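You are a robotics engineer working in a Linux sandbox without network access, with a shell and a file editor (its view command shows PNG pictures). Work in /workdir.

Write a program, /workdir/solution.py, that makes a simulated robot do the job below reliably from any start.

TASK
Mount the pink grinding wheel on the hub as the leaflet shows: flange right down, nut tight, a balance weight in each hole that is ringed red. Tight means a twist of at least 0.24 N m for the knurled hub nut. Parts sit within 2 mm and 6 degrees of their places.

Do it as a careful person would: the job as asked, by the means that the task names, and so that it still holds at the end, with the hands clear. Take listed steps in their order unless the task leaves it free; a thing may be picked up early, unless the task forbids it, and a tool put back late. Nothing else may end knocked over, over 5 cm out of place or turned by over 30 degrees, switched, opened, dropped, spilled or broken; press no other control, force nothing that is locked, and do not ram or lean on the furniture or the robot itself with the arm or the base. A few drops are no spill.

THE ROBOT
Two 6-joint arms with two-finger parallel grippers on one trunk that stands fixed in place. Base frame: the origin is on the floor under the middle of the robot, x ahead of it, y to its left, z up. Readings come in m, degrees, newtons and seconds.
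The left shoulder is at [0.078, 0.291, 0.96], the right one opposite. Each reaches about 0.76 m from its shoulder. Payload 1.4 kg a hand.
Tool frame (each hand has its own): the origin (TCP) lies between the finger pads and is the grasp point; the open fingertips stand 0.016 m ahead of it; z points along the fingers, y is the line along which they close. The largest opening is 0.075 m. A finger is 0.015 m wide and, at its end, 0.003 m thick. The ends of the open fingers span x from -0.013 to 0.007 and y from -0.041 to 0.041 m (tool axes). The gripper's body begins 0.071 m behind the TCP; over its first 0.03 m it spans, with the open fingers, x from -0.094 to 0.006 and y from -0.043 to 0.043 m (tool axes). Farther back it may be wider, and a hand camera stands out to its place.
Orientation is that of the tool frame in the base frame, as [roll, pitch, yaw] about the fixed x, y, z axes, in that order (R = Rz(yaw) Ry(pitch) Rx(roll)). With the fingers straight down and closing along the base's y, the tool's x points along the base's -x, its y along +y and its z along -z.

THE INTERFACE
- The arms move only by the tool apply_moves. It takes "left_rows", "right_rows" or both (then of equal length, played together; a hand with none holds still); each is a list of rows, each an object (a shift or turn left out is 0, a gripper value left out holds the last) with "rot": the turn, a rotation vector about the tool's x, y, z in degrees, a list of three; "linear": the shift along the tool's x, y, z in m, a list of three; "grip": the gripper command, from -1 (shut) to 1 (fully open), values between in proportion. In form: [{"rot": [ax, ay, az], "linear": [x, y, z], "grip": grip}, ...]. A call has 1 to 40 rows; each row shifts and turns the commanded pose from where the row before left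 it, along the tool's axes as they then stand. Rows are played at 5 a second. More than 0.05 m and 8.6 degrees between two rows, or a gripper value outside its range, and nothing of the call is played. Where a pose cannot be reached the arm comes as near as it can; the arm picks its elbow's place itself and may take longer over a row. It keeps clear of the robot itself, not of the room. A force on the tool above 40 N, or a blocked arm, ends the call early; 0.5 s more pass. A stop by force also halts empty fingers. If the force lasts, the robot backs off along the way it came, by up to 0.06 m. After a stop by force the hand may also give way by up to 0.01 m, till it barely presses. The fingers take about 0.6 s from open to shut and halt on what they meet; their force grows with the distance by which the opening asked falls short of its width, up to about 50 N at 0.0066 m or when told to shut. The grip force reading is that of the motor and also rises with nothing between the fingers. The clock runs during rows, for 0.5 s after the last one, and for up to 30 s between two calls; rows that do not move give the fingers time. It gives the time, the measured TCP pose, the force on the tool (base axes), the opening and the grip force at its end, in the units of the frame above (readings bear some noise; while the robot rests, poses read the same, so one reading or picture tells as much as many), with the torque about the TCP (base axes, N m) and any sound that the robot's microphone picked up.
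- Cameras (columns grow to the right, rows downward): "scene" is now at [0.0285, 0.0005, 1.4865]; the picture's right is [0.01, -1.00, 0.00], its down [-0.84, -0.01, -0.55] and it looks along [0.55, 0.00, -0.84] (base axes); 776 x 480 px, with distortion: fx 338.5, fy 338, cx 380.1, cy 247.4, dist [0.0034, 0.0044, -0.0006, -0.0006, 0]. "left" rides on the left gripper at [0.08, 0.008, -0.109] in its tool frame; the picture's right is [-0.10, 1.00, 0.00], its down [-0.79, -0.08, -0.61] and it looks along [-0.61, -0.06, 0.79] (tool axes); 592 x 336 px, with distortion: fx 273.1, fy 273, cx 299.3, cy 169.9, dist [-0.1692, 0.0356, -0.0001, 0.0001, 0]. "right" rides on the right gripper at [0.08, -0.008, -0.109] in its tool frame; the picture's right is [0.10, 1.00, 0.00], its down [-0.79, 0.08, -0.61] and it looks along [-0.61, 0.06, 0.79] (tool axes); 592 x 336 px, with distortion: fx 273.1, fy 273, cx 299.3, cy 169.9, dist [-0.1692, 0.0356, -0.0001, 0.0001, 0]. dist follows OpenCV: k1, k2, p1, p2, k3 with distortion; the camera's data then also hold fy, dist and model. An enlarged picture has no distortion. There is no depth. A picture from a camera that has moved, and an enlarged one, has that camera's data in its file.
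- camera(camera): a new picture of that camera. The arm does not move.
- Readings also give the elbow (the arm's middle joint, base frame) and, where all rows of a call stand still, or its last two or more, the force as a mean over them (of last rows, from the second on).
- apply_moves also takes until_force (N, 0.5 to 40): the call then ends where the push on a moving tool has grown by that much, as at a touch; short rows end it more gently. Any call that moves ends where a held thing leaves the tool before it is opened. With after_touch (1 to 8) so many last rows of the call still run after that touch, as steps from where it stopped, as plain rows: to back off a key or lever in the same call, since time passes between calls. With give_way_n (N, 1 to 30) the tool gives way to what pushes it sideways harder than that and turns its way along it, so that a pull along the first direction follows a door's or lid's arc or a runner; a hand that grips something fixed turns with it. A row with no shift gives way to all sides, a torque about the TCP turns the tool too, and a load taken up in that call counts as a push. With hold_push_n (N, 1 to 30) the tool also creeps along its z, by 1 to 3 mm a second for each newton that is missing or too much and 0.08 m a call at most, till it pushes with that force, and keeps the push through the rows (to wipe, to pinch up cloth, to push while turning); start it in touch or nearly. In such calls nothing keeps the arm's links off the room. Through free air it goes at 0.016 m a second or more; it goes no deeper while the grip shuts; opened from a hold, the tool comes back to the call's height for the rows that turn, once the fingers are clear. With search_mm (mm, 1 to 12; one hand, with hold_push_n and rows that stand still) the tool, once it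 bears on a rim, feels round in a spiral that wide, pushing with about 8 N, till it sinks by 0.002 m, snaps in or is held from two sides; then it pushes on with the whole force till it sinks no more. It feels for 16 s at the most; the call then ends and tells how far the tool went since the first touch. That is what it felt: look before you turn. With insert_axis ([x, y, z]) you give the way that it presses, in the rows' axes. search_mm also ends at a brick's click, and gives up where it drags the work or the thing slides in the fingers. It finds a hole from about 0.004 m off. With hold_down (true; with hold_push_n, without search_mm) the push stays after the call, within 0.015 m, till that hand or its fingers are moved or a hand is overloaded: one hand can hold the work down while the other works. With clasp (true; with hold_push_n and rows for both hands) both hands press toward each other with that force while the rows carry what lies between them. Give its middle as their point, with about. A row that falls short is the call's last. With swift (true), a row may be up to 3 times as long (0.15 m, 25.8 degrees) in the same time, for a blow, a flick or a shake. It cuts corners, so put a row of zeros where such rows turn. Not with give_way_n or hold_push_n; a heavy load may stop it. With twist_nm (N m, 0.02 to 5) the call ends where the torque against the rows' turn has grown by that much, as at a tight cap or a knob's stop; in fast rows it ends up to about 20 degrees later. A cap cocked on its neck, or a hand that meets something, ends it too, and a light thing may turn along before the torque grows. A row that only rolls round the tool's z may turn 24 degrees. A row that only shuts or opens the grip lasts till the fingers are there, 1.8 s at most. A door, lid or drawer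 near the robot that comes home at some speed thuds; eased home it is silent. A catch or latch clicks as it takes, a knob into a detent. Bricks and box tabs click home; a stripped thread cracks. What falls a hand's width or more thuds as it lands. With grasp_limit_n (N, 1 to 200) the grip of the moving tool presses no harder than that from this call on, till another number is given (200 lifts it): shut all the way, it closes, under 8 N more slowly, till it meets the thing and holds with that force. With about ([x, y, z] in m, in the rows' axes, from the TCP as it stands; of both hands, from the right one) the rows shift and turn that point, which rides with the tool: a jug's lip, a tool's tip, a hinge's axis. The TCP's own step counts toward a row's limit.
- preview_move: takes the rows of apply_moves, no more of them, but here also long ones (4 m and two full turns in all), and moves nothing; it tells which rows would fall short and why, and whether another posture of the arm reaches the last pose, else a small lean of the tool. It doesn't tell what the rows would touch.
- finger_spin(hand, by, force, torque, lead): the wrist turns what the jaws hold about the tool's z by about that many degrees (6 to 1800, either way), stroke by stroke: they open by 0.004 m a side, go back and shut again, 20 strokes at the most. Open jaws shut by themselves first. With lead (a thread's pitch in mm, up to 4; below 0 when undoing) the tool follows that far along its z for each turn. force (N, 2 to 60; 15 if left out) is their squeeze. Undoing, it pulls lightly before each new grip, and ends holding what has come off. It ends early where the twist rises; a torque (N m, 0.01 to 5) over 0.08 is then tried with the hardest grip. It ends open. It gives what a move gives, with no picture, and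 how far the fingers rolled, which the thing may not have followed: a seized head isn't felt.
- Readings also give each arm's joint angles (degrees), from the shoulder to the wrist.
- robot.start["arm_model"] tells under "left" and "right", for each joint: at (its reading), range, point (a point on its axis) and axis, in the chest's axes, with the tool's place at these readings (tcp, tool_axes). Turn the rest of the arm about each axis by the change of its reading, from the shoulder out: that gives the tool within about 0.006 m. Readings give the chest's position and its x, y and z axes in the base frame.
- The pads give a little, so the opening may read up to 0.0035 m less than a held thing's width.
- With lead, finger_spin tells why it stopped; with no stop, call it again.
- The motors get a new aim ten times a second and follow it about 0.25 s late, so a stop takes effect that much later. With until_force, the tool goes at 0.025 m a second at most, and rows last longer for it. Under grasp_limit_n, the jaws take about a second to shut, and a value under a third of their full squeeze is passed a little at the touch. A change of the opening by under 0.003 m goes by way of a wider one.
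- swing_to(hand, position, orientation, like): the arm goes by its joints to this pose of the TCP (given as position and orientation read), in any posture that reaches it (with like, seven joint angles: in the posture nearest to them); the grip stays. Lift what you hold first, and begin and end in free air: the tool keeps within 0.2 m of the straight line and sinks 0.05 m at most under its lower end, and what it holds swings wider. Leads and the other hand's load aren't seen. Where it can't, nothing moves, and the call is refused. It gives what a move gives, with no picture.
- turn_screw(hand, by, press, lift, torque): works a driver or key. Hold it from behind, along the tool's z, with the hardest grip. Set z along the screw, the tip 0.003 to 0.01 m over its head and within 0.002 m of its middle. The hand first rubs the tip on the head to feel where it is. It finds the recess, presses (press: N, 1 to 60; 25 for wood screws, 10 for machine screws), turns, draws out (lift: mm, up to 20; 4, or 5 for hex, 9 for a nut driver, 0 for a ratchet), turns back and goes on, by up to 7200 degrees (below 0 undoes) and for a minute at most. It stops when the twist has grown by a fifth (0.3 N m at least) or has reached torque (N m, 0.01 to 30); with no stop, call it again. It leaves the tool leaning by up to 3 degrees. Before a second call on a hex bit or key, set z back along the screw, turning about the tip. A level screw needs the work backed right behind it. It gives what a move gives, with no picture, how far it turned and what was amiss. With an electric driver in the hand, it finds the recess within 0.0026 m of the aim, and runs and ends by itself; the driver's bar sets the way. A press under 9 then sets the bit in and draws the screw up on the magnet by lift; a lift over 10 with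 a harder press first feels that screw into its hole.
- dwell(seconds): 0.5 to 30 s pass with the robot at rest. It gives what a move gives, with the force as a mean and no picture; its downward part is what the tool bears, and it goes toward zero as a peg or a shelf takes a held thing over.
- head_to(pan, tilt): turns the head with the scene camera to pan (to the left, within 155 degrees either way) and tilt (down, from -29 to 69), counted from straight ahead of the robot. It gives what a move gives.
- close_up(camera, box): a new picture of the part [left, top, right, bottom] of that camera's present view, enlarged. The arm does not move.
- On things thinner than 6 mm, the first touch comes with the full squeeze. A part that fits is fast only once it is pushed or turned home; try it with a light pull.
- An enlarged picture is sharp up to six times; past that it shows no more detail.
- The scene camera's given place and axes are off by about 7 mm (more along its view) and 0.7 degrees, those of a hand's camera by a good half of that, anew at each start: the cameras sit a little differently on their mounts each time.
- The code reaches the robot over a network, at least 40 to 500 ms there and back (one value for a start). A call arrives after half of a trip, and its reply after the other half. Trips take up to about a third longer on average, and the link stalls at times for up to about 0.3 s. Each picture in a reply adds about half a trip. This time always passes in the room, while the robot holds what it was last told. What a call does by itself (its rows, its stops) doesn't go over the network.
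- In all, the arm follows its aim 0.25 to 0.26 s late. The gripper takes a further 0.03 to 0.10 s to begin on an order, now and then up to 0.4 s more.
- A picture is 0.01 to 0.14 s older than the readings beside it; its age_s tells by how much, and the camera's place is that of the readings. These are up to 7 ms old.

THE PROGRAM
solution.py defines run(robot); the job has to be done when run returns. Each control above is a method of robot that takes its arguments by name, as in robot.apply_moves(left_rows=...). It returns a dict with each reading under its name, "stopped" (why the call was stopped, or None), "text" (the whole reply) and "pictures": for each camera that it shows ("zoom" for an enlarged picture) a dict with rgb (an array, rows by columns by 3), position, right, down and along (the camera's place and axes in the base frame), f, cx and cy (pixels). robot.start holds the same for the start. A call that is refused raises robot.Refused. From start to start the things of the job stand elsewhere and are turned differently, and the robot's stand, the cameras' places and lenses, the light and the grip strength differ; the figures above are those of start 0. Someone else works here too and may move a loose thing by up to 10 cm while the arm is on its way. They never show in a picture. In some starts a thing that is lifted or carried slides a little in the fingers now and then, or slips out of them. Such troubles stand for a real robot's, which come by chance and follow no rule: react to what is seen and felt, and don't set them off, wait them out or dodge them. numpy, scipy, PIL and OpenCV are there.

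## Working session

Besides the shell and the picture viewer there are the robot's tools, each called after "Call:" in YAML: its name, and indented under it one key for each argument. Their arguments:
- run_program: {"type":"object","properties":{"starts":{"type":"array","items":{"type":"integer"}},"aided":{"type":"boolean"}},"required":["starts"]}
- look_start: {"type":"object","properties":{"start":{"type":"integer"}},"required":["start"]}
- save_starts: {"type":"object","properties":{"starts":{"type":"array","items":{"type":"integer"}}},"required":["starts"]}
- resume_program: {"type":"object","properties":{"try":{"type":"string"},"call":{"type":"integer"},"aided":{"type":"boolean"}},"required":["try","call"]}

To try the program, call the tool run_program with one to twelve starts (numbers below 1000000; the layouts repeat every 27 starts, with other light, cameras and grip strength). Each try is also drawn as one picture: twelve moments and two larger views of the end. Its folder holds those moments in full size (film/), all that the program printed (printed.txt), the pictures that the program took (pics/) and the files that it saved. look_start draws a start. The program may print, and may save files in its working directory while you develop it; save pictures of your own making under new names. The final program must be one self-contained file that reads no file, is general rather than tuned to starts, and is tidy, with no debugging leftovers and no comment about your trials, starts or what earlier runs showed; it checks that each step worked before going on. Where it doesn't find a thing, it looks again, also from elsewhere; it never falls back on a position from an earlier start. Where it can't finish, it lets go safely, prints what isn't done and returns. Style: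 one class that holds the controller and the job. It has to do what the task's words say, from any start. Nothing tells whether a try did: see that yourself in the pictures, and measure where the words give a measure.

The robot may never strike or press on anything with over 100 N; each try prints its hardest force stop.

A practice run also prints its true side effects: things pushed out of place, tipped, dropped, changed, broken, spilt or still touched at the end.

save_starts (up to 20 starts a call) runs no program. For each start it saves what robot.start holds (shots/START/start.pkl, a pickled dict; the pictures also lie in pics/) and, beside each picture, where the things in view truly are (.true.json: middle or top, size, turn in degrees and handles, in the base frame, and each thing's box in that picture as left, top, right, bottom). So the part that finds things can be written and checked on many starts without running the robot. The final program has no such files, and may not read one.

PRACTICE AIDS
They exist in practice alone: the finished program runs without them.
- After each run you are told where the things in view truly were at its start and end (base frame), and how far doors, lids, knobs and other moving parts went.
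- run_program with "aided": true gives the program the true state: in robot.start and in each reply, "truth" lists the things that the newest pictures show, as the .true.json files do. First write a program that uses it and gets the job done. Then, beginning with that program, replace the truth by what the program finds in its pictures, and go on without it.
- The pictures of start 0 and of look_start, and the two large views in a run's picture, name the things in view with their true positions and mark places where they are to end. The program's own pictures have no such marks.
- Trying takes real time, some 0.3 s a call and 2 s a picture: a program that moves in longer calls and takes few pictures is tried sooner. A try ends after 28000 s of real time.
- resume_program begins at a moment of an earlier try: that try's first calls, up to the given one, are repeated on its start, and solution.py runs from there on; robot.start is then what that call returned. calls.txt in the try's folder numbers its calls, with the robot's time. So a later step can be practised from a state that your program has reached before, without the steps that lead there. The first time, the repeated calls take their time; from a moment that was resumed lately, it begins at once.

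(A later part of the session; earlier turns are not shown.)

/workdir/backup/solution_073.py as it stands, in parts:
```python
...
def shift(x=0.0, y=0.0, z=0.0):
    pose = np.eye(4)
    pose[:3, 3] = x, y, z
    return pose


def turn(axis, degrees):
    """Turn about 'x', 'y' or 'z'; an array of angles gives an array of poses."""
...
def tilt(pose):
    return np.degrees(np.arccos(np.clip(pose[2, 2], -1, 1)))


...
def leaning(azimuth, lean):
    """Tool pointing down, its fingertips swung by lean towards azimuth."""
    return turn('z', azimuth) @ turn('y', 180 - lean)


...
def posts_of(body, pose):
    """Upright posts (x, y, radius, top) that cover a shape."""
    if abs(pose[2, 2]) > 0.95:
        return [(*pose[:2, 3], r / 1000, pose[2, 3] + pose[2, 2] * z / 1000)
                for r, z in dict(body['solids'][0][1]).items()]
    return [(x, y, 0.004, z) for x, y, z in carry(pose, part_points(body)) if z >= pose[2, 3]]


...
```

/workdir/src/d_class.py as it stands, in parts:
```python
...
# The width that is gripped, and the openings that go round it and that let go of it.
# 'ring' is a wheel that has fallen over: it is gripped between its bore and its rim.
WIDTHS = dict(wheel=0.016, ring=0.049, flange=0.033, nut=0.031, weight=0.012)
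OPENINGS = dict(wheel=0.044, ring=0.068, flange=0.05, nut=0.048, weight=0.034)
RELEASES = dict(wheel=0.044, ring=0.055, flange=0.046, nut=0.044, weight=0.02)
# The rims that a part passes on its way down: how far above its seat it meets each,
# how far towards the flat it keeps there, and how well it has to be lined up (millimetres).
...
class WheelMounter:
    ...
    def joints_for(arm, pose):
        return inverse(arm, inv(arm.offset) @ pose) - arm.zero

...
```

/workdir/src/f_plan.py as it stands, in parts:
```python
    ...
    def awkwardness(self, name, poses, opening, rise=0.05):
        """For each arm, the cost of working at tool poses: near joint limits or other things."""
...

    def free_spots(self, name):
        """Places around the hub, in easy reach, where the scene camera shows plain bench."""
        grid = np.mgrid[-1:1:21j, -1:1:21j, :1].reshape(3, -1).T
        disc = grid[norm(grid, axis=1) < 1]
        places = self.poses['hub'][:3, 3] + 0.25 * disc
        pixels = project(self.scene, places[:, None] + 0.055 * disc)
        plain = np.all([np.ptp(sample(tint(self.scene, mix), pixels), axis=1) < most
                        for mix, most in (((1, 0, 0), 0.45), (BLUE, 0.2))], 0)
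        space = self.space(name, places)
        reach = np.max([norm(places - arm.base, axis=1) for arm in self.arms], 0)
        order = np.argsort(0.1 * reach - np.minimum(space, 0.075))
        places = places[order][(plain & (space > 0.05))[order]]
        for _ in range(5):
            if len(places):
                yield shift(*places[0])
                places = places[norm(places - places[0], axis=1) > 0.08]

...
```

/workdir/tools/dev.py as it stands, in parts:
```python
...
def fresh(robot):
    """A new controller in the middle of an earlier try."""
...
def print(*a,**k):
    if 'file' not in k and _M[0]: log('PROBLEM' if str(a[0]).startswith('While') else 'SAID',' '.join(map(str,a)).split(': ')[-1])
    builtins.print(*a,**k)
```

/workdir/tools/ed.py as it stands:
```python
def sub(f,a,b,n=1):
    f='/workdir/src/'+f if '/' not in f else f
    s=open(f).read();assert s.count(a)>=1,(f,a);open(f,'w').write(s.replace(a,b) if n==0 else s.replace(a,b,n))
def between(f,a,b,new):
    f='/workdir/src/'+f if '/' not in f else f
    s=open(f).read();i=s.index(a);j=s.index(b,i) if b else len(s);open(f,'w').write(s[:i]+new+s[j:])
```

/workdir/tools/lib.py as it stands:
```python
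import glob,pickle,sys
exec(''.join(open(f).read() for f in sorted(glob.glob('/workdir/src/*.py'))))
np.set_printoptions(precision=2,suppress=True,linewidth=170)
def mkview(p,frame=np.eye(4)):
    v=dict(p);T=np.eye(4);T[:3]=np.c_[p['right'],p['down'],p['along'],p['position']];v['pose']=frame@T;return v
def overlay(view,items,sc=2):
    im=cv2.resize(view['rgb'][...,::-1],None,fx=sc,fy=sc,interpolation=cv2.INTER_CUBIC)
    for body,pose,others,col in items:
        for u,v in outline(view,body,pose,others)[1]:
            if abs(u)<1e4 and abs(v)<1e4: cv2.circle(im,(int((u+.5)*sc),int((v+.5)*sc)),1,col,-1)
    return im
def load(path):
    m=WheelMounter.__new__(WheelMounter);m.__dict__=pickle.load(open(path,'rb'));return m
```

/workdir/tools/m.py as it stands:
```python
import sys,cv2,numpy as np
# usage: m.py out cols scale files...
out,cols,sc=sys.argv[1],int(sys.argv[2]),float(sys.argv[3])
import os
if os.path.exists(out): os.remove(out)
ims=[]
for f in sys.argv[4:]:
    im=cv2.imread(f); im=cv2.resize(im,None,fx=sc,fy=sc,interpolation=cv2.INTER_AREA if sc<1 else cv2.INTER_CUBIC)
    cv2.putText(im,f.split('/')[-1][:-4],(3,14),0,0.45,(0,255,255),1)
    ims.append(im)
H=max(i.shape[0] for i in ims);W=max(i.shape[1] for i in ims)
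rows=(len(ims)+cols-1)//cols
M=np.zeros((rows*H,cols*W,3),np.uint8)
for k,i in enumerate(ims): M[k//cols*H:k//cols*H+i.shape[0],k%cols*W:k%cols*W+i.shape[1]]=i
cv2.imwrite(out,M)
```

Call:
run_program:
  starts: [150,151,152,153,154,155,156,157,158,159,160,161]

```text
start 150: the program ran to its end; ended at 1025 s after 784 calls; force stops 0; side effects: none; picture: runs/073_start150/film.png
truly, at the start (base frame, m): pink grinding wheel middle [0.391, 0.361, 0.814], turned -50.0 degrees; wheel flange middle [0.575, 0.124, 0.751], turned -65.0 degrees; balance weight middle [0.36, 0.053, 0.751], turned -95.0 degrees; balance weight middle [0.45, -0.079, 0.751], turned -148.0 degrees; knurled hub nut middle [0.359, 0.102, 0.748], turned -161.0 degrees; small beech block middle [0.392, -0.06, 0.751], turned -90.0 degrees; wheel cradle middle [0.391, 0.361, 0.762], turned -50.0 degrees
truly, at the end (base frame, m): pink grinding wheel middle [0.452, 0.15, 0.81], turned -64.0 degrees; wheel flange middle [0.452, 0.15, 0.829], turned -90.0 degrees; balance weight middle [0.474, 0.129, 0.832], turned -132.0 degrees; balance weight middle [0.452, 0.181, 0.832], turned 167.0 degrees; knurled hub nut middle [0.452, 0.15, 0.848], turned 132.0 degrees; wheel cradle middle [0.391, 0.361, 0.762], turned -50.0 degrees
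While mounting the flange: the flange is not where it was.
The nut took a twist of 0.43 N m.
Done: wheel, flange, nut and both weights are mounted.

start 151: the program ran to its end; ended at 816 s after 532 calls; force stops 0; side effects: none; picture: runs/073_start151/film.png
truly, at the start (base frame, m): pink grinding wheel middle [0.409, 0.233, 0.814], turned -56.0 degrees; wheel flange middle [0.56, -0.164, 0.751], turned -30.0 degrees; balance weight middle [0.386, -0.127, 0.751], turned -74.0 degrees; balance weight middle [0.417, -0.224, 0.751], turned 64.0 degrees; knurled hub nut middle [0.39, -0.004, 0.748], turned 168.0 degrees; small beech block middle [0.442, -0.16, 0.751], turned -90.0 degrees; wheel cradle middle [0.409, 0.233, 0.762], turned -56.0 degrees
truly, at the end (base frame, m): pink grinding wheel middle [0.502, 0.05, 0.81], turned -73.0 degrees; wheel flange middle [0.502, 0.05, 0.829], turned -89.0 degrees; balance weight middle [0.502, 0.081, 0.832], turned -126.0 degrees; balance weight middle [0.524, 0.029, 0.832], turned 72.0 degrees; knurled hub nut middle [0.502, 0.05, 0.848], turned 167.0 degrees
The nut took a twist of 0.44 N m.
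Done: wheel, flange, nut and both weights are mounted.

start 152: the program ran to its end; ended at 777 s after 484 calls; force stops 0; side effects: none; picture: runs/073_start152/film.png
truly, at the start (base frame, m): pink grinding wheel middle [0.568, 0.292, 0.814], turned -99.0 degrees; wheel flange middle [0.611, 0.071, 0.751], turned 52.0 degrees; balance weight middle [0.36, -0.04, 0.751], turned 88.0 degrees; balance weight middle [0.392, -0.061, 0.751], turned -75.0 degrees; knurled hub nut middle [0.501, -0.038, 0.748], turned -153.0 degrees; small beech block middle [0.442, -0.06, 0.751], turned -90.0 degrees; wheel cradle middle [0.568, 0.292, 0.762], turned -99.0 degrees
truly, at the end (base frame, m): pink grinding wheel middle [0.502, 0.15, 0.81], turned -84.0 degrees; wheel flange middle [0.502, 0.15, 0.829], turned -90.0 degrees; balance weight middle [0.524, 0.128, 0.832], turned 127.0 degrees; balance weight middle [0.502, 0.181, 0.832], turned -149.0 degrees; knurled hub nut middle [0.502, 0.15, 0.848], turned -146.0 degrees
The nut took a twist of 0.44 N m.
Done: wheel, flange, nut and both weights are mounted.

start 153: the program ran to its end; ended at 771 s after 529 calls; force stops 0; side effects: none; picture: runs/073_start153/film.png
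truly, at the start (base frame, m): pink grinding wheel middle [0.524, 0.221, 0.814], turned -59.0 degrees; wheel flange middle [0.61, -0.131, 0.751], turned -90.0 degrees; balance weight middle [0.421, -0.092, 0.751], turned -9.0 degrees; balance weight middle [0.398, -0.206, 0.751], turned -166.0 degrees; knurled hub nut middle [0.401, -0.013, 0.748], turned 166.0 degrees; small beech block middle [0.442, -0.16, 0.751], turned -90.0 degrees; wheel cradle middle [0.524, 0.221, 0.762], turned -59.0 degrees
truly, at the end (base frame, m): pink grinding wheel middle [0.502, 0.05, 0.81], turned -55.0 degrees; wheel flange middle [0.502, 0.05, 0.829], turned -90.0 degrees; balance weight middle [0.502, 0.081, 0.832], turned -25.0 degrees; balance weight middle [0.523, 0.028, 0.832], turned -121.0 degrees; knurled hub nut middle [0.502, 0.05, 0.848], turned -173.0 degrees
While mounting the nut: the nut slipped out of the fingers.
The nut took a twist of 0.86 N m.
Done: wheel, flange, nut and both weights are mounted.

start 154: the program ran to its end; ended at 1033 s after 548 calls; force stops 0; side effects: none; picture: runs/073_start154/film.png
truly, at the start (base frame, m): pink grinding wheel middle [0.52, 0.285, 0.814], turned -95.0 degrees; wheel flange middle [0.539, 0.006, 0.751], turned -152.0 degrees; balance weight middle [0.32, -0.058, 0.751], turned 33.0 degrees; balance weight middle [0.44, -0.074, 0.751], turned 21.0 degrees; knurled hub nut middle [0.291, 0.145, 0.748], turned 133.0 degrees; small beech block middle [0.392, -0.06, 0.751], turned -90.0 degrees; wheel cradle middle [0.52, 0.285, 0.762], turned -95.0 degrees
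truly, at the end (base frame, m): pink grinding wheel middle [0.452, 0.15, 0.81], turned -71.0 degrees; wheel flange middle [0.452, 0.15, 0.829], turned -90.0 degrees; balance weight middle [0.474, 0.128, 0.832], turned 70.0 degrees; balance weight middle [0.452, 0.181, 0.832], turned -39.0 degrees; knurled hub nut middle [0.452, 0.15, 0.848], turned 134.0 degrees
The nut took a twist of 0.40 N m.
Done: wheel, flange, nut and both weights are mounted.

start 155: the program ran to its end; ended at 853 s after 589 calls; force stops 0; side effects: none; picture: runs/073_start155/film.png
truly, at the start (base frame, m): pink grinding wheel middle [0.405, 0.193, 0.814], turned -98.0 degrees; wheel flange middle [0.537, -0.095, 0.751], turned 130.0 degrees; balance weight middle [0.442, -0.084, 0.751], turned 130.0 degrees; balance weight middle [0.343, -0.153, 0.751], turned 61.0 degrees; knurled hub nut middle [0.37, 0.028, 0.748], turned 177.0 degrees; wheel cradle middle [0.405, 0.193, 0.762], turned -98.0 degrees; small beech block middle [0.442, -0.16, 0.751], turned -90.0 degrees
truly, at the end (base frame, m): pink grinding wheel middle [0.502, 0.05, 0.81], turned -80.0 degrees; wheel flange middle [0.502, 0.05, 0.829], turned -90.0 degrees; balance weight middle [0.502, 0.081, 0.832], turned 107.0 degrees; balance weight middle [0.524, 0.028, 0.832], turned 92.0 degrees; knurled hub nut middle [0.502, 0.05, 0.848], turned 4.0 degrees
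While mounting the nut: the nut slipped out of the fingers.
The nut took a twist of 0.67 N m.
Done: wheel, flange, nut and both weights are mounted.

start 156: the program ran to its end; ended at 926 s after 705 calls; force stops 0; side effects: none; picture: runs/073_start156/film.png
truly, at the start (base frame, m): pink grinding wheel middle [0.461, 0.319, 0.814], turned -98.0 degrees; wheel flange middle [0.63, 0.003, 0.751], turned 175.0 degrees; balance weight middle [0.471, -0.022, 0.766], turned -85.0 degrees; balance weight middle [0.533, -0.187, 0.751], turned -96.0 degrees; knurled hub nut middle [0.407, -0.018, 0.748], turned -31.0 degrees; small beech block middle [0.473, -0.044, 0.751], turned -85.0 degrees; wheel cradle middle [0.461, 0.319, 0.762], turned -98.0 degrees
truly, at the end (base frame, m): pink grinding wheel middle [0.502, 0.1, 0.81], turned 109.0 degrees; wheel flange middle [0.502, 0.1, 0.829], turned -91.0 degrees; balance weight middle [0.503, 0.131, 0.832], turned -140.0 degrees; balance weight middle [0.523, 0.078, 0.832], turned 169.0 degrees; knurled hub nut middle [0.502, 0.1, 0.848], turned -49.0 degrees; wheel cradle middle [0.461, 0.319, 0.762], turned -98.0 degrees
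The nut took a twist of 0.45 N m.
While mounting the first weight: the first weight is not where it was.
Done: wheel, flange, nut and both weights are mounted.

start 157: the program ran to its end; ended at 946 s after 563 calls; force stops 0; side effects: none; picture: runs/073_start157/film.png
truly, at the start (base frame, m): pink grinding wheel middle [0.526, 0.368, 0.814], turned -71.0 degrees; wheel flange middle [0.561, 0.007, 0.751], turned -85.0 degrees; balance weight middle [0.354, -0.057, 0.751], turned 1.0 degrees; balance weight middle [0.354, -0.091, 0.751], turned -35.0 degrees; knurled hub nut middle [0.375, 0.169, 0.748], turned 138.0 degrees; small beech block middle [0.442, -0.06, 0.751], turned -90.0 degrees; wheel cradle middle [0.526, 0.368, 0.762], turned -71.0 degrees
truly, at the end (base frame, m): pink grinding wheel middle [0.502, 0.15, 0.81], turned -36.0 degrees; wheel flange middle [0.502, 0.15, 0.829], turned -90.0 degrees; balance weight middle [0.524, 0.128, 0.832], turned -15.0 degrees; balance weight middle [0.502, 0.18, 0.832], turned -67.0 degrees; knurled hub nut middle [0.502, 0.15, 0.848], turned 115.0 degrees
The nut took a twist of 0.40 N m.
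Done: wheel, flange, nut and both weights are mounted.

start 158: the program ran to its end; ended at 808 s after 554 calls; force stops 0; side effects: none; picture: runs/073_start158/film.png
truly, at the start (base frame, m): pink grinding wheel middle [0.419, 0.338, 0.814], turned -73.0 degrees; wheel flange middle [0.574, 0.03, 0.751], turned 23.0 degrees; balance weight middle [0.347, 0.013, 0.751], turned 155.0 degrees; balance weight middle [0.448, -0.102, 0.751], turned -112.0 degrees; knurled hub nut middle [0.299, 0.194, 0.748], turned 128.0 degrees; small beech block middle [0.392, -0.06, 0.751], turned -90.0 degrees; wheel cradle middle [0.419, 0.338, 0.762], turned -73.0 degrees
truly, at the end (base frame, m): pink grinding wheel middle [0.452, 0.15, 0.81], turned -66.0 degrees; wheel flange middle [0.452, 0.15, 0.829], turned -90.0 degrees; balance weight middle [0.473, 0.129, 0.832], turned -175.0 degrees; balance weight middle [0.452, 0.181, 0.832], turned -150.0 degrees; knurled hub nut middle [0.452, 0.15, 0.848], turned 93.0 degrees; wheel cradle middle [0.419, 0.338, 0.762], turned -73.0 degrees
The nut took a twist of 0.59 N m.
Done: wheel, flange, nut and both weights are mounted.

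start 159: the program ran to its end; ended at 1085 s after 733 calls; force stops 0; side effects: none; picture: runs/073_start159/film.png
truly, at the start (base frame, m): pink grinding wheel middle [0.482, 0.25, 0.814], turned -128.0 degrees; wheel flange middle [0.61, -0.052, 0.751], turned 63.0 degrees; balance weight middle [0.394, -0.102, 0.751], turned -173.0 degrees; balance weight middle [0.431, -0.206, 0.751], turned 54.0 degrees; knurled hub nut middle [0.437, -0.024, 0.748], turned -134.0 degrees; wheel cradle middle [0.482, 0.25, 0.762], turned -128.0 degrees; small beech block middle [0.492, -0.11, 0.751], turned -90.0 degrees
truly, at the end (base frame, m): pink grinding wheel middle [0.552, 0.1, 0.81], turned -146.0 degrees; wheel flange middle [0.552, 0.1, 0.829], turned -90.0 degrees; balance weight middle [0.552, 0.13, 0.832], turned 163.0 degrees; balance weight middle [0.574, 0.078, 0.832], turned 99.0 degrees; knurled hub nut middle [0.552, 0.1, 0.848], turned 171.0 degrees
The nut took a twist of 0.44 N m.
Done: wheel, flange, nut and both weights are mounted.

start 160: the program ran to its end; ended at 499 s after 536 calls; force stops 0; side effects: none; picture: runs/073_start160/film.png
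truly, at the start (base frame, m): pink grinding wheel middle [0.519, 0.188, 0.814], turned -109.0 degrees; wheel flange middle [0.601, -0.052, 0.751], turned -85.0 degrees; balance weight middle [0.382, -0.121, 0.751], turned 51.0 degrees; balance weight middle [0.501, -0.189, 0.751], turned 75.0 degrees; knurled hub nut middle [0.447, -0.056, 0.748], turned -43.0 degrees; wheel cradle middle [0.519, 0.188, 0.762], turned -109.0 degrees; small beech block middle [0.442, -0.16, 0.751], turned -90.0 degrees
truly, at the end (base frame, m): pink grinding wheel middle [0.502, 0.05, 0.81], turned -148.0 degrees; wheel flange middle [0.536, -0.021, 0.751], turned 174.0 degrees; balance weight middle [0.382, -0.121, 0.751], turned 51.0 degrees; balance weight middle [0.501, -0.189, 0.751], turned 75.0 degrees; knurled hub nut middle [0.447, -0.056, 0.748], turned -43.0 degrees
While mounting the flange: the flange slipped out of the fingers.
While mounting the flange: the flange is nowhere to be seen.
While mounting the flange: the flange is nowhere to be seen.
While mounting the flange: the flange is nowhere to be seen.
While mounting the flange: the flange is nowhere to be seen.
While mounting the flange: the flange is nowhere to be seen.
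While mounting the flange: the flange is nowhere to be seen.
While mounting the flange: the flange is nowhere to be seen.
While mounting the flange: the flange is nowhere to be seen.
Not done: mounting the flange, the nut, the first weight, the second weight.

start 161: the program ran to its end; ended at 1232 s after 654 calls; force stops 0; side effects: none; picture: runs/073_start161/film.png
truly, at the start (base frame, m): pink grinding wheel middle [0.412, 0.234, 0.814], turned -100.0 degrees; wheel flange middle [0.606, -0.024, 0.751], turned -9.0 degrees; balance weight middle [0.456, -0.044, 0.751], turned 53.0 degrees; balance weight middle [0.404, -0.109, 0.751], turned -25.0 degrees; knurled hub nut middle [0.421, 0.035, 0.748], turned 109.0 degrees; wheel cradle middle [0.412, 0.234, 0.762], turned -100.0 degrees; small beech block middle [0.492, -0.11, 0.751], turned -90.0 degrees
truly, at the end (base frame, m): pink grinding wheel middle [0.552, 0.1, 0.81], turned 146.0 degrees; wheel flange middle [0.552, 0.1, 0.829], turned -91.0 degrees; balance weight middle [0.552, 0.13, 0.832], turned 14.0 degrees; balance weight middle [0.573, 0.078, 0.832], turned 5.0 degrees; knurled hub nut middle [0.552, 0.1, 0.848], turned 114.0 degrees
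While mounting the flange: the flange slipped out of the fingers.
The nut took a twist of 0.40 N m.
Done: wheel, flange, nut and both weights are mounted.
```

```bash
cd /workdir; R=runs/073_start160; grep -n -i 'left the tool\|stopped' $R/calls.txt | head -3 | cut -c1-200; sed -n '100,135p' $R/calls.txt | cut -c1-110; ls $R/pics | grep png | sed -n '60,130p' | tr '\n' ' '
```

```text
100 117.4 s apply_moves
101 119.6 s apply_moves
102 120.4 s swing_to
103 128.3 s apply_moves
104 129.1 s swing_to
105 130.2 s head_to
106 130.2 s camera
107 130.4 s close_up
108 130.5 s close_up
109 130.9 s close_up
110 131.2 s close_up
111 131.5 s close_up
112 131.7 s close_up
113 133.2 s apply_moves
114 138.4 s apply_moves
115 138.5 s close_up
116 139.7 s apply_moves
117 141.5 s apply_moves
118 141.6 s close_up
119 144.0 s apply_moves
120 144.1 s close_up
121 145.9 s apply_moves
122 145.9 s close_up
123 152.7 s apply_moves
124 155.5 s apply_moves
125 160.8 s apply_moves
126 161.6 s swing_to
127 162.4 s swing_to
128 163.5 s head_to
129 163.6 s camera
130 163.7 s close_up
131 163.8 s close_up
132 164.2 s close_up
133 164.6 s close_up
134 164.8 s close_up
135 165.0 s close_up
109_zoom.png 111_zoom.png 112_zoom.png 113_zoom.png 124_scene.png 125_zoom.png 126_zoom.png 127_zoom.png 128_zoom.png 129_zoom.png 130_zoom.png 134_zoom.png 137_zoom.png 139_zoom.png 142_zoom.png 150_scene.png 151_zoom.png 152_zoom.png 153_zoom.png 154_zoom.png 155_zoom.png 156_zoom.png 160_zoom.png 163_zoom.png 165_zoom.png 167_zoom.png 170_zoom.png 172_zoom.png 184_scene.png 185_zoom.png 186_zoom.png 187_zoom.png 188_zoom.png 189_zoom.png 190_zoom.png 191_zoom.png 192_zoom.png 193_zoom.png 194_zoom.png 195_zoom.png 196_zoom.png 197_zoom.png 198_zoom.png 199_zoom.png 200_zoom.png 203_zoom.png 204_zoom.png 206_zoom.png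 207_zoom.png 208_zoom.png 209_zoom.png 210_zoom.png 213_zoom.png 214_zoom.png 215_zoom.png 219_zoom.png 220_zoom.png 221_zoom.png 222_zoom.png 223_zoom.png 224_zoom.png 225_zoom.png 231_scene.png 232_zoom.png 233_zoom.png 234_zoom.png 235_zoom.png 236_zoom.png 237_zoom.png 238_zoom.png 239_zoom.png 
```

View /workdir/runs/073_start160/film.png

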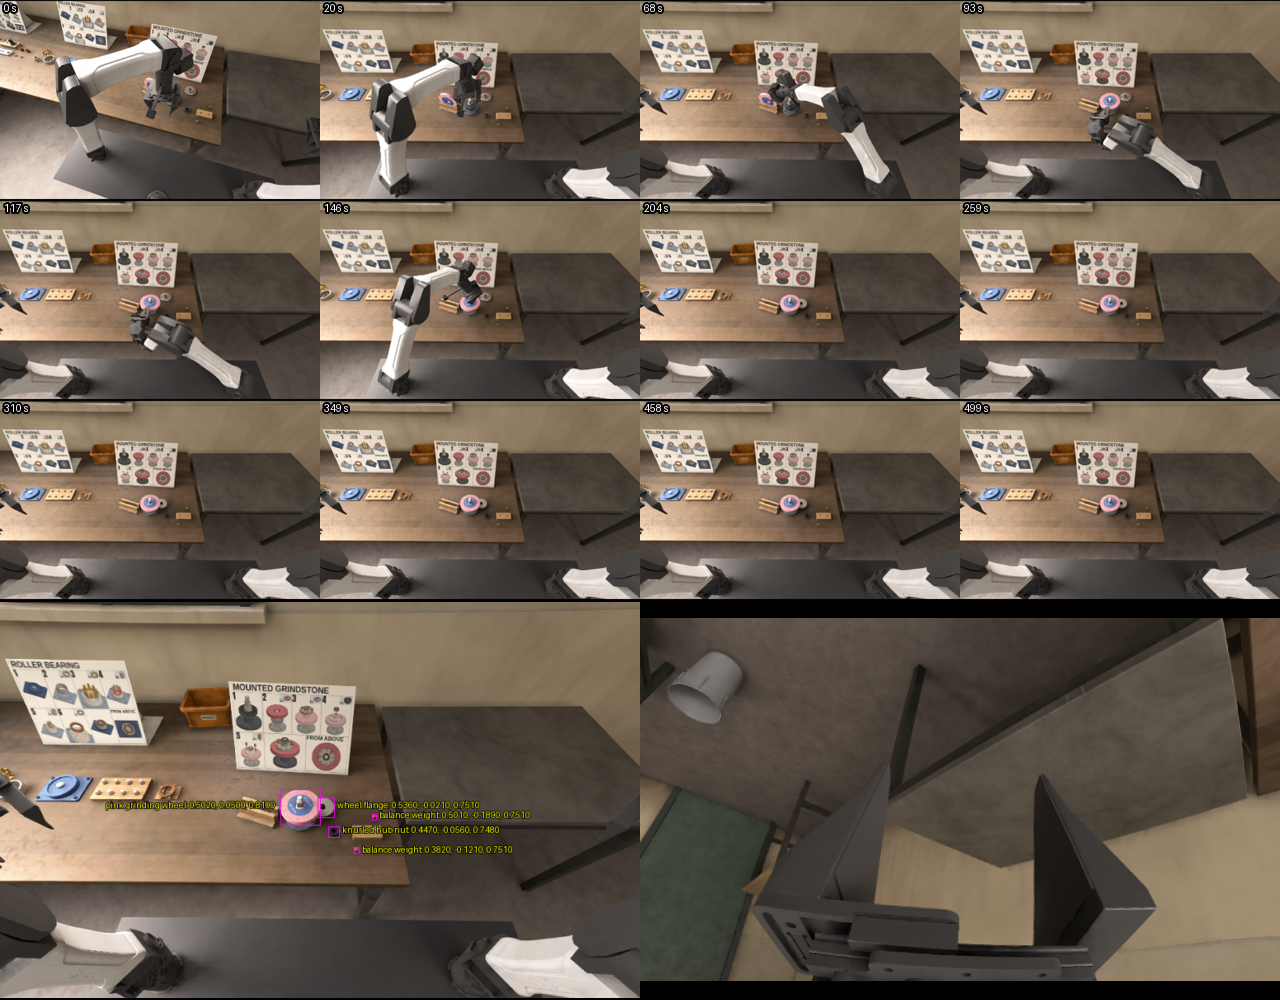

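```bash
cd /workdir && R=runs/073_start160/pics; python3 tools/m.py /tmp/a.jpg 2 0.7 $R/151_zoom.png $R/152_zoom.png $R/163_zoom.png $R/172_zoom.png; for f in runs/0[4-7]*/printed.txt; do n=$(grep -c 'flange slipped' $f); [ $n -gt 0 ] && echo -n "$(echo $f | cut -d/ -f2):$n:$(grep -c ^Done $f) "; done
```

```text
042_start51:1:1 065_start94:1:1 065_start97:1:1 066_start102:1:1 070_start137:2:0 071_start136:1:1 072_start144:1:1 073_start160:1:0 073_start161:1:1 
```

View /tmp/a.jpg

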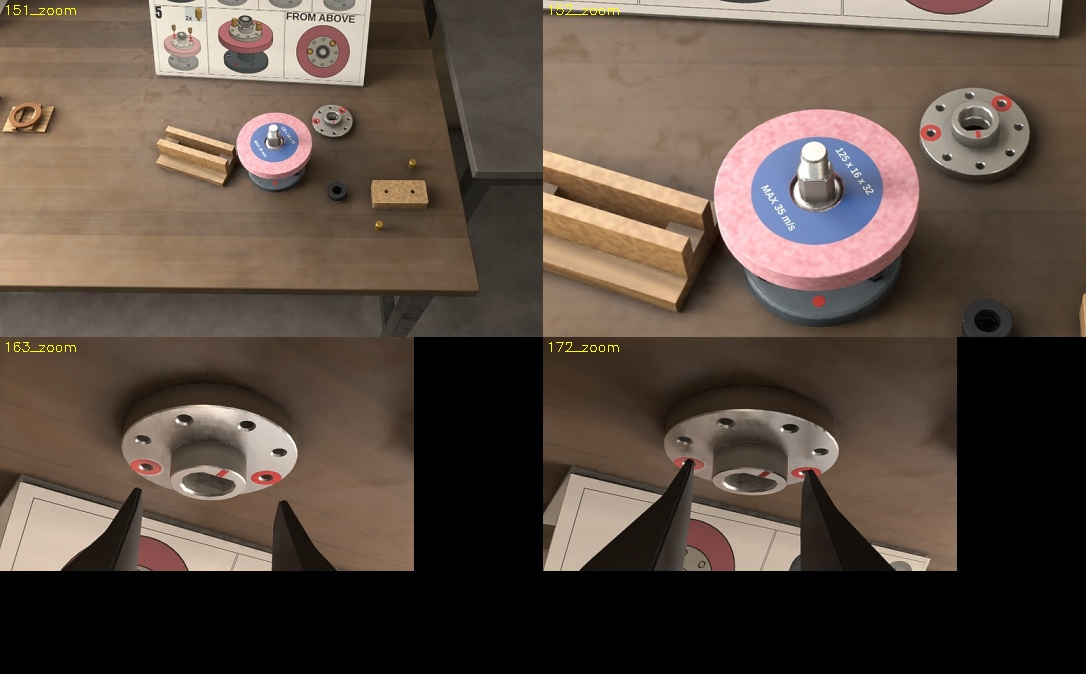

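```bash
cd /workdir && R=runs/073_start160/pics; python3 tools/m.py /tmp/a.jpg 2 0.7 $R/185_zoom.png $R/186_zoom.png $R/213_zoom.png $R/214_zoom.png $R/219_zoom.png $R/220_zoom.png
```

```text
(no output)
```

View /tmp/a.jpg

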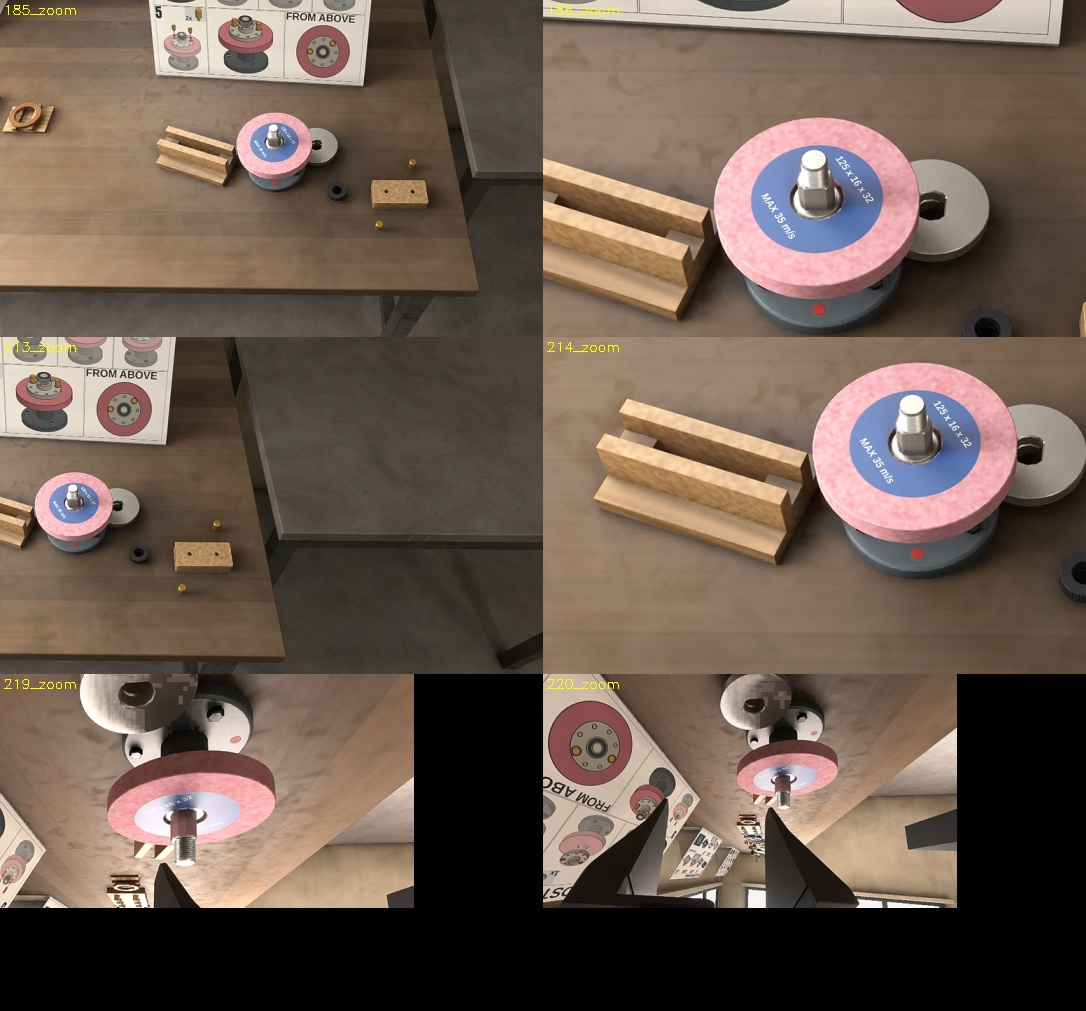

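```bash
cd /workdir
python3 - <<'E'
exec(open('tools/ed.py').read())
sub('src/d_class.py','''# 'ring' is a wheel that has fallen over: it is gripped between its bore and its rim.
WIDTHS = dict(wheel=0.016, ring=0.049, flange=0.033, nut=0.031, weight=0.012)
OPENINGS = dict(wheel=0.044, ring=0.068, flange=0.05, nut=0.048, weight=0.034)
RELEASES = dict(wheel=0.044, ring=0.055, flange=0.046, nut=0.044, weight=0.02)''','''# 'ring' is a wheel that has fallen over: it is gripped between its bore and its rim.
# 'disc' is a flange that has fallen upside down: it is pinched at its rim.
WIDTHS = dict(wheel=0.016, ring=0.049, flange=0.033, disc=0.012, nut=0.031, weight=0.012)
OPENINGS = dict(wheel=0.044, ring=0.068, flange=0.05, disc=0.03, nut=0.048, weight=0.034)
RELEASES = dict(wheel=0.044, ring=0.055, flange=0.046, disc=0.055, nut=0.044, weight=0.02)''')
sub('src/f_plan.py','''    def free_spots(self, name):''','''    def plan_turning(self):
        """Best way to turn the flange right side up: cost, arm, grasp, hold and pose at the end."""
        turns, slopes = np.mgrid[0:360:10, 25:46:5].reshape(2, -1)
        rims = turn('z', turns) @ shift(-0.038, 0, 0.01) @ turn('y', -slopes) @ shift(z=-0.014)
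        tipped = turn('z', turns) @ shift(0.038) @ turn('y', slopes) @ shift(-0.038)
        ends, ways = np.vstack([spot @ tipped for spot in self.free_spots('flange')]), []
        for pinch in leaning(0, 90) @ turn('z', [-90, 90]) @ shift(0.002, 0, -0.005):
            grips, hold = rims @ pinch, inv(shift(-0.038, 0, 0.005) @ pinch)
            taking = self.awkwardness('flange', self.poses['flange'] @ grips, OPENINGS['disc'])
            giving = self.awkwardness('flange', ends @ inv(hold), RELEASES['disc'])
            ways += [(take.min() + give.min(), arm, grips[take.argmin()], hold, ends[give.argmin()])
                     for arm, take, give in zip(self.arms, taking, giving)]
        return min(ways, key=lambda way: way[0])

    def free_spots(self, name):''')
E
cat > /tmp/t.py <<'E'
exec(open('tools/lib.py').read())
C=[]
for f in sorted(glob.glob('data/mc/flange_*.pkl')):
    L=int(f[-6:-4]);rng=np.random.default_rng(L);k=0
    for _ in range(100):
        m=load(f);H=m.poses['hub'];d0=(m.poses['flange']-H)[:2,3]
        a,d=np.arctan2(d0[1],d0[0])+rng.normal(0,.6),rng.uniform(.07,.19)
        P=shift(H[0,3]+d*np.cos(a),H[1,3]+d*np.sin(a),m.bench+.022)@turn('x',180)
        posts=np.array(m.clutter+[p for o in m.poses if o not in('flange','hub','wheel') for p in posts_of(m.shapes[o],m.poses[o])])
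        if (norm(posts[:,:2]-P[:2,3],axis=1)-posts[:,2]).min()<.038: continue
        m.poses['flange']=P
        c,arm,G,hold,E=m.plan_turning();C.append(c)
        print(L,'c%.0f'%c,arm.name[0],'from hub',((P-H)[:2,3]*1000).astype(int),'slope %d %d'%(round(tilt(P@G)-90),round(tilt(E))),m.joints_for(arm,P@G).astype(int),m.joints_for(arm,E@inv(hold)).astype(int),((E-H)[:2,3]*1000).astype(int),flush=True)
        k+=1
        if k==2: break
C=np.array(C);print(len(C),[(t,int((C>t).sum())) for t in(10,20,30,50,100,300)])
E
time python3 /tmp/t.py 2>&1 | grep -v Warn
```

```text
0 c3 r from hub [ 70 -73] slope 30 45 [ 19  55 108 -43 -17  78] [ 61  27 135 -21  28 -58] [-139  -71]
0 c3 r from hub [ 63 -34] slope 30 45 [ 18  61  90 -25 -34  65] [ 61  27 135 -21  28 -58] [-139  -71]
1 c3 r from hub [ 108 -148] slope 30 45 [ 17  68  77 -24 -19  75] [ 58  40 107   4  36 -43] [-138 -150]
1 c3 r from hub [ 106 -149] slope 30 45 [ 17  67  78 -24 -19  75] [ 58  40 107   4  36 -43] [-138 -150]
2 c3 r from hub [ 97 -41] slope 30 45 [ 21  76  58 -10 -23  74] [ 49  29 133 -19  27 -59] [-139 -173]
2 c3 r from hub [ 58 -56] slope 30 45 [ 24  64  86 -29 -12  81] [ 49  29 133 -19  27 -59] [-139 -173]
3 c3 r from hub [  63 -124] slope 30 40 [ 20  55 106 -35 -32  69] [ 66  47 103 -20  -1 -90] [-121   83]
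3 c3 r from hub [  -6 -121] slope 30 45 [ 59  51 114 -33  42 -58] [ 34  31 125  -6 -34  46] [-150 -113]
4 c3 r from hub [   0 -131] slope 30 45 [  6  63  75  19 -57  14] [ 30  40 109 -18  29 -56] [  60 -226]
4 c3 l from hub [-64 -95] slope 30 45 [-63  61  83   7 -55  27] [ 14  32 123  -8  35 -48] [-16 217]
5 c3 r from hub [   8 -103] slope 30 45 [  8  60  86   5 -54  34] [ 63  33 121  -4  35 -45] [-139  -48]
5 c3 r from hub [ 91 -70] slope 30 45 [ 17  58 101 -36 -18  79] [ 63  33 121  -4  35 -45] [-139  -48]
6 c3 r from hub [109 -21] slope 30 45 [ 15  69  73 -13 -38  68] [ 58  26 136 -14  30 -46] [-139  -98]
6 c3 l from hub [-81 -81] slope 30 45 [-63  67  69  33 -60  15] [  1  26 137 -17  26 -55] [-66 142]
7 c3 r from hub [  87 -154] slope 30 45 [  9  54 113 -45 -18  79] [ 50  36 117  -5  31 -48] [-63 -99]
7 c3 r from hub [ 33 -91] slope 30 45 [  9  60  91 -11 -50  48] [ 50  36 117  -5  31 -48] [-63 -99]
8 c3 r from hub [  11 -188] slope 30 45 [ -8  53 103  -7 -53  42] [ 59  30 129 -14  26 -55] [-139    3]
8 c4 r from hub [  46 -157] slope 30 45 [ -4  75  51  45 -59  15] [ 59  30 129 -14  26 -55] [-139    3]
9 c3 r from hub [162 -77] slope 30 45 [ 13  71  71 -16 -23  75] [ 63  37 116  -1  33 -47] [-139  -23]
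9 c3 r from hub [ 115 -138] slope 30 45 [ 10  59 100 -34 -17  79] [ 63  37 116  -1  33 -47] [-139  -23]
10 c3 l from hub [-21 -92] slope 30 45 [-61  63  87 -24 -35  64] [ -8  27 133 -13  33 -49] [-94 165]
10 c3 l from hub [ -2 -87] slope 30 45 [-60  68  72 -11 -42  56] [ -8  27 133 -13  33 -49] [-94 165]
11 c3 r from hub [108 -71] slope 30 45 [ 27  62  89 -28 -20  78] [ 37  52  84  10  30 -51] [ 110 -226]
11 c6 l from hub [72  9] slope 40 45 [ 2 75 46 60 50  2] [-47  49  91   4 -30  51] [  61 -150]
12 c3 r from hub [  34 -180] slope 30 45 [ -1  54 104 -18 -50  50] [ 50  35 118  -6  31 -46] [-63 -99]
12 c3 r from hub [ 54 -73] slope 30 45 [ 17  54 112 -45 -20  81] [ 50  35 118  -6  31 -46] [-63 -99]
13 c3 l from hub [171  16] slope 30 45 [  5  72  63  10  54 -43] [-55  33 124  -3 -33  44] [-63 -99]
13 c3 r from hub [ 92 -42] slope 30 45 [ 32  61  92 -32 -14  77] [ 63  38 113  -7  30 -59] [-64 -96]
14 c3 r from hub [   7 -173] slope 30 45 [ -7  55  95   6 -59  25] [ 63  32 123  -8  32 -44] [-139    1]
14 c3 r from hub [ 95 -96] slope 30 45 [ 10  54 112 -47 -18  81] [ 63  32 123  -8  32 -44] [-139    1]
16 c3 r from hub [ -11 -121] slope 30 45 [  6  66  71  32 -59  14] [ 56  24 139 -17  31 -51] [-139 -123]
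16 c3 r from hub [ 86 -70] slope 30 45 [ 17  58 101 -35 -19  80] [ 56  24 139 -17  31 -51] [-139 -123]
17 c22 r from hub [89  2] slope 25 45 [ 27  86  39  -3 -39  69] [ 64  35 118  -9  28 -54] [-139  -96]
17 c3 r from hub [ 65 -93] slope 30 45 [ 19  69  70  -7 -43  59] [ 64  35 118  -9  28 -54] [-139  -96]
18 c3 r from hub [  41 -150] slope 30 45 [  3  57  98 -16 -48  48] [53 43 99 42 43  1] [-141 -157]
18 c3 r from hub [ 64 -47] slope 30 45 [ 17  60  96 -29 -29  68] [53 43 99 42 43  1] [-141 -157]
19 c3 r from hub [  58 -171] slope 30 40 [ 17  51 120 -49 -29  74] [ 67  63  70  -5   4 -82] [-70 157]
19 c3 r from hub [ 55 -53] slope 30 40 [ 32  56 108 -45 -16  83] [ 67  63  70  -5   4 -82] [-70 157]
20 c3 r from hub [   2 -125] slope 30 45 [  4  59  87   8 -59  28] [ 58  26 133  -8  33 -40] [-138 -125]
20 c3 r from hub [ 36 -69] slope 30 45 [ 11  60  90 -13 -50  51] [ 58  26 133  -8  33 -40] [-138 -125]
21 c3 r from hub [129 -59] slope 30 45 [ 23  63  87 -34 -14  81] [ 55  24 137 -16  35 -44] [-113 -200]
21 c3 r from hub [ 146 -116] slope 30 45 [ 16  63  88 -34 -20  77] [ 55  24 137 -16  35 -44] [-113 -200]
22 c3 r from hub [-41 -84] slope 30 45 [ 54  51 120 -52  19 -76] [ 31  32 123 -11 -33  51] [-148 -114]
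22 c3 r from hub [138 -98] slope 30 45 [ 23  66  80 -28 -15  81] [ 64  31 125 -15  28 -54] [-139 -121]
23 c3 r from hub [133 -62] slope 30 45 [ 27  63  86 -31 -20  79] [ 44  41 107 -10  22 -62] [  60 -173]
23 c3 r from hub [ 58 -60] slope 30 45 [ 32  55 108 -45 -16  82] [ 44  41 107 -10  22 -62] [  60 -173]
24 c3 r from hub [109 -45] slope 25 45 [ 20  78  58 -18 -26  77] [ 60  43 103  -3  27 -57] [-139  -21]
24 c3 r from hub [  22 -136] slope 30 45 [  9  75  54  21 -54  35] [ 60  43 103  -3  27 -57] [-139  -21]
25 c3 r from hub [ 57 -39] slope 30 45 [ 15  62  88 -19 -40  64] [ 62  36 117  -1  31 -46] [-139  -23]
25 c3 r from hub [  48 -103] slope 30 45 [  6  64  81   0 -53  45] [ 62  36 117  -1  31 -46] [-139  -23]
26 c3 r from hub [-64 -73] slope 30 45 [ 43  50 124 -53   3 -91] [  7  51  88   0 -21  63] [  58 -217]
26 c3 r from hub [140 -66] slope 30 45 [ 20  78  53  -9 -16  77] [ 30  54  81   7  28 -61] [  60 -226]
52 [(10, 1), (20, 1), (30, 0), (50, 0), (100, 0), (300, 0)]
real	0m12.861s
user	0m12.694s
sys	0m0.285s
```

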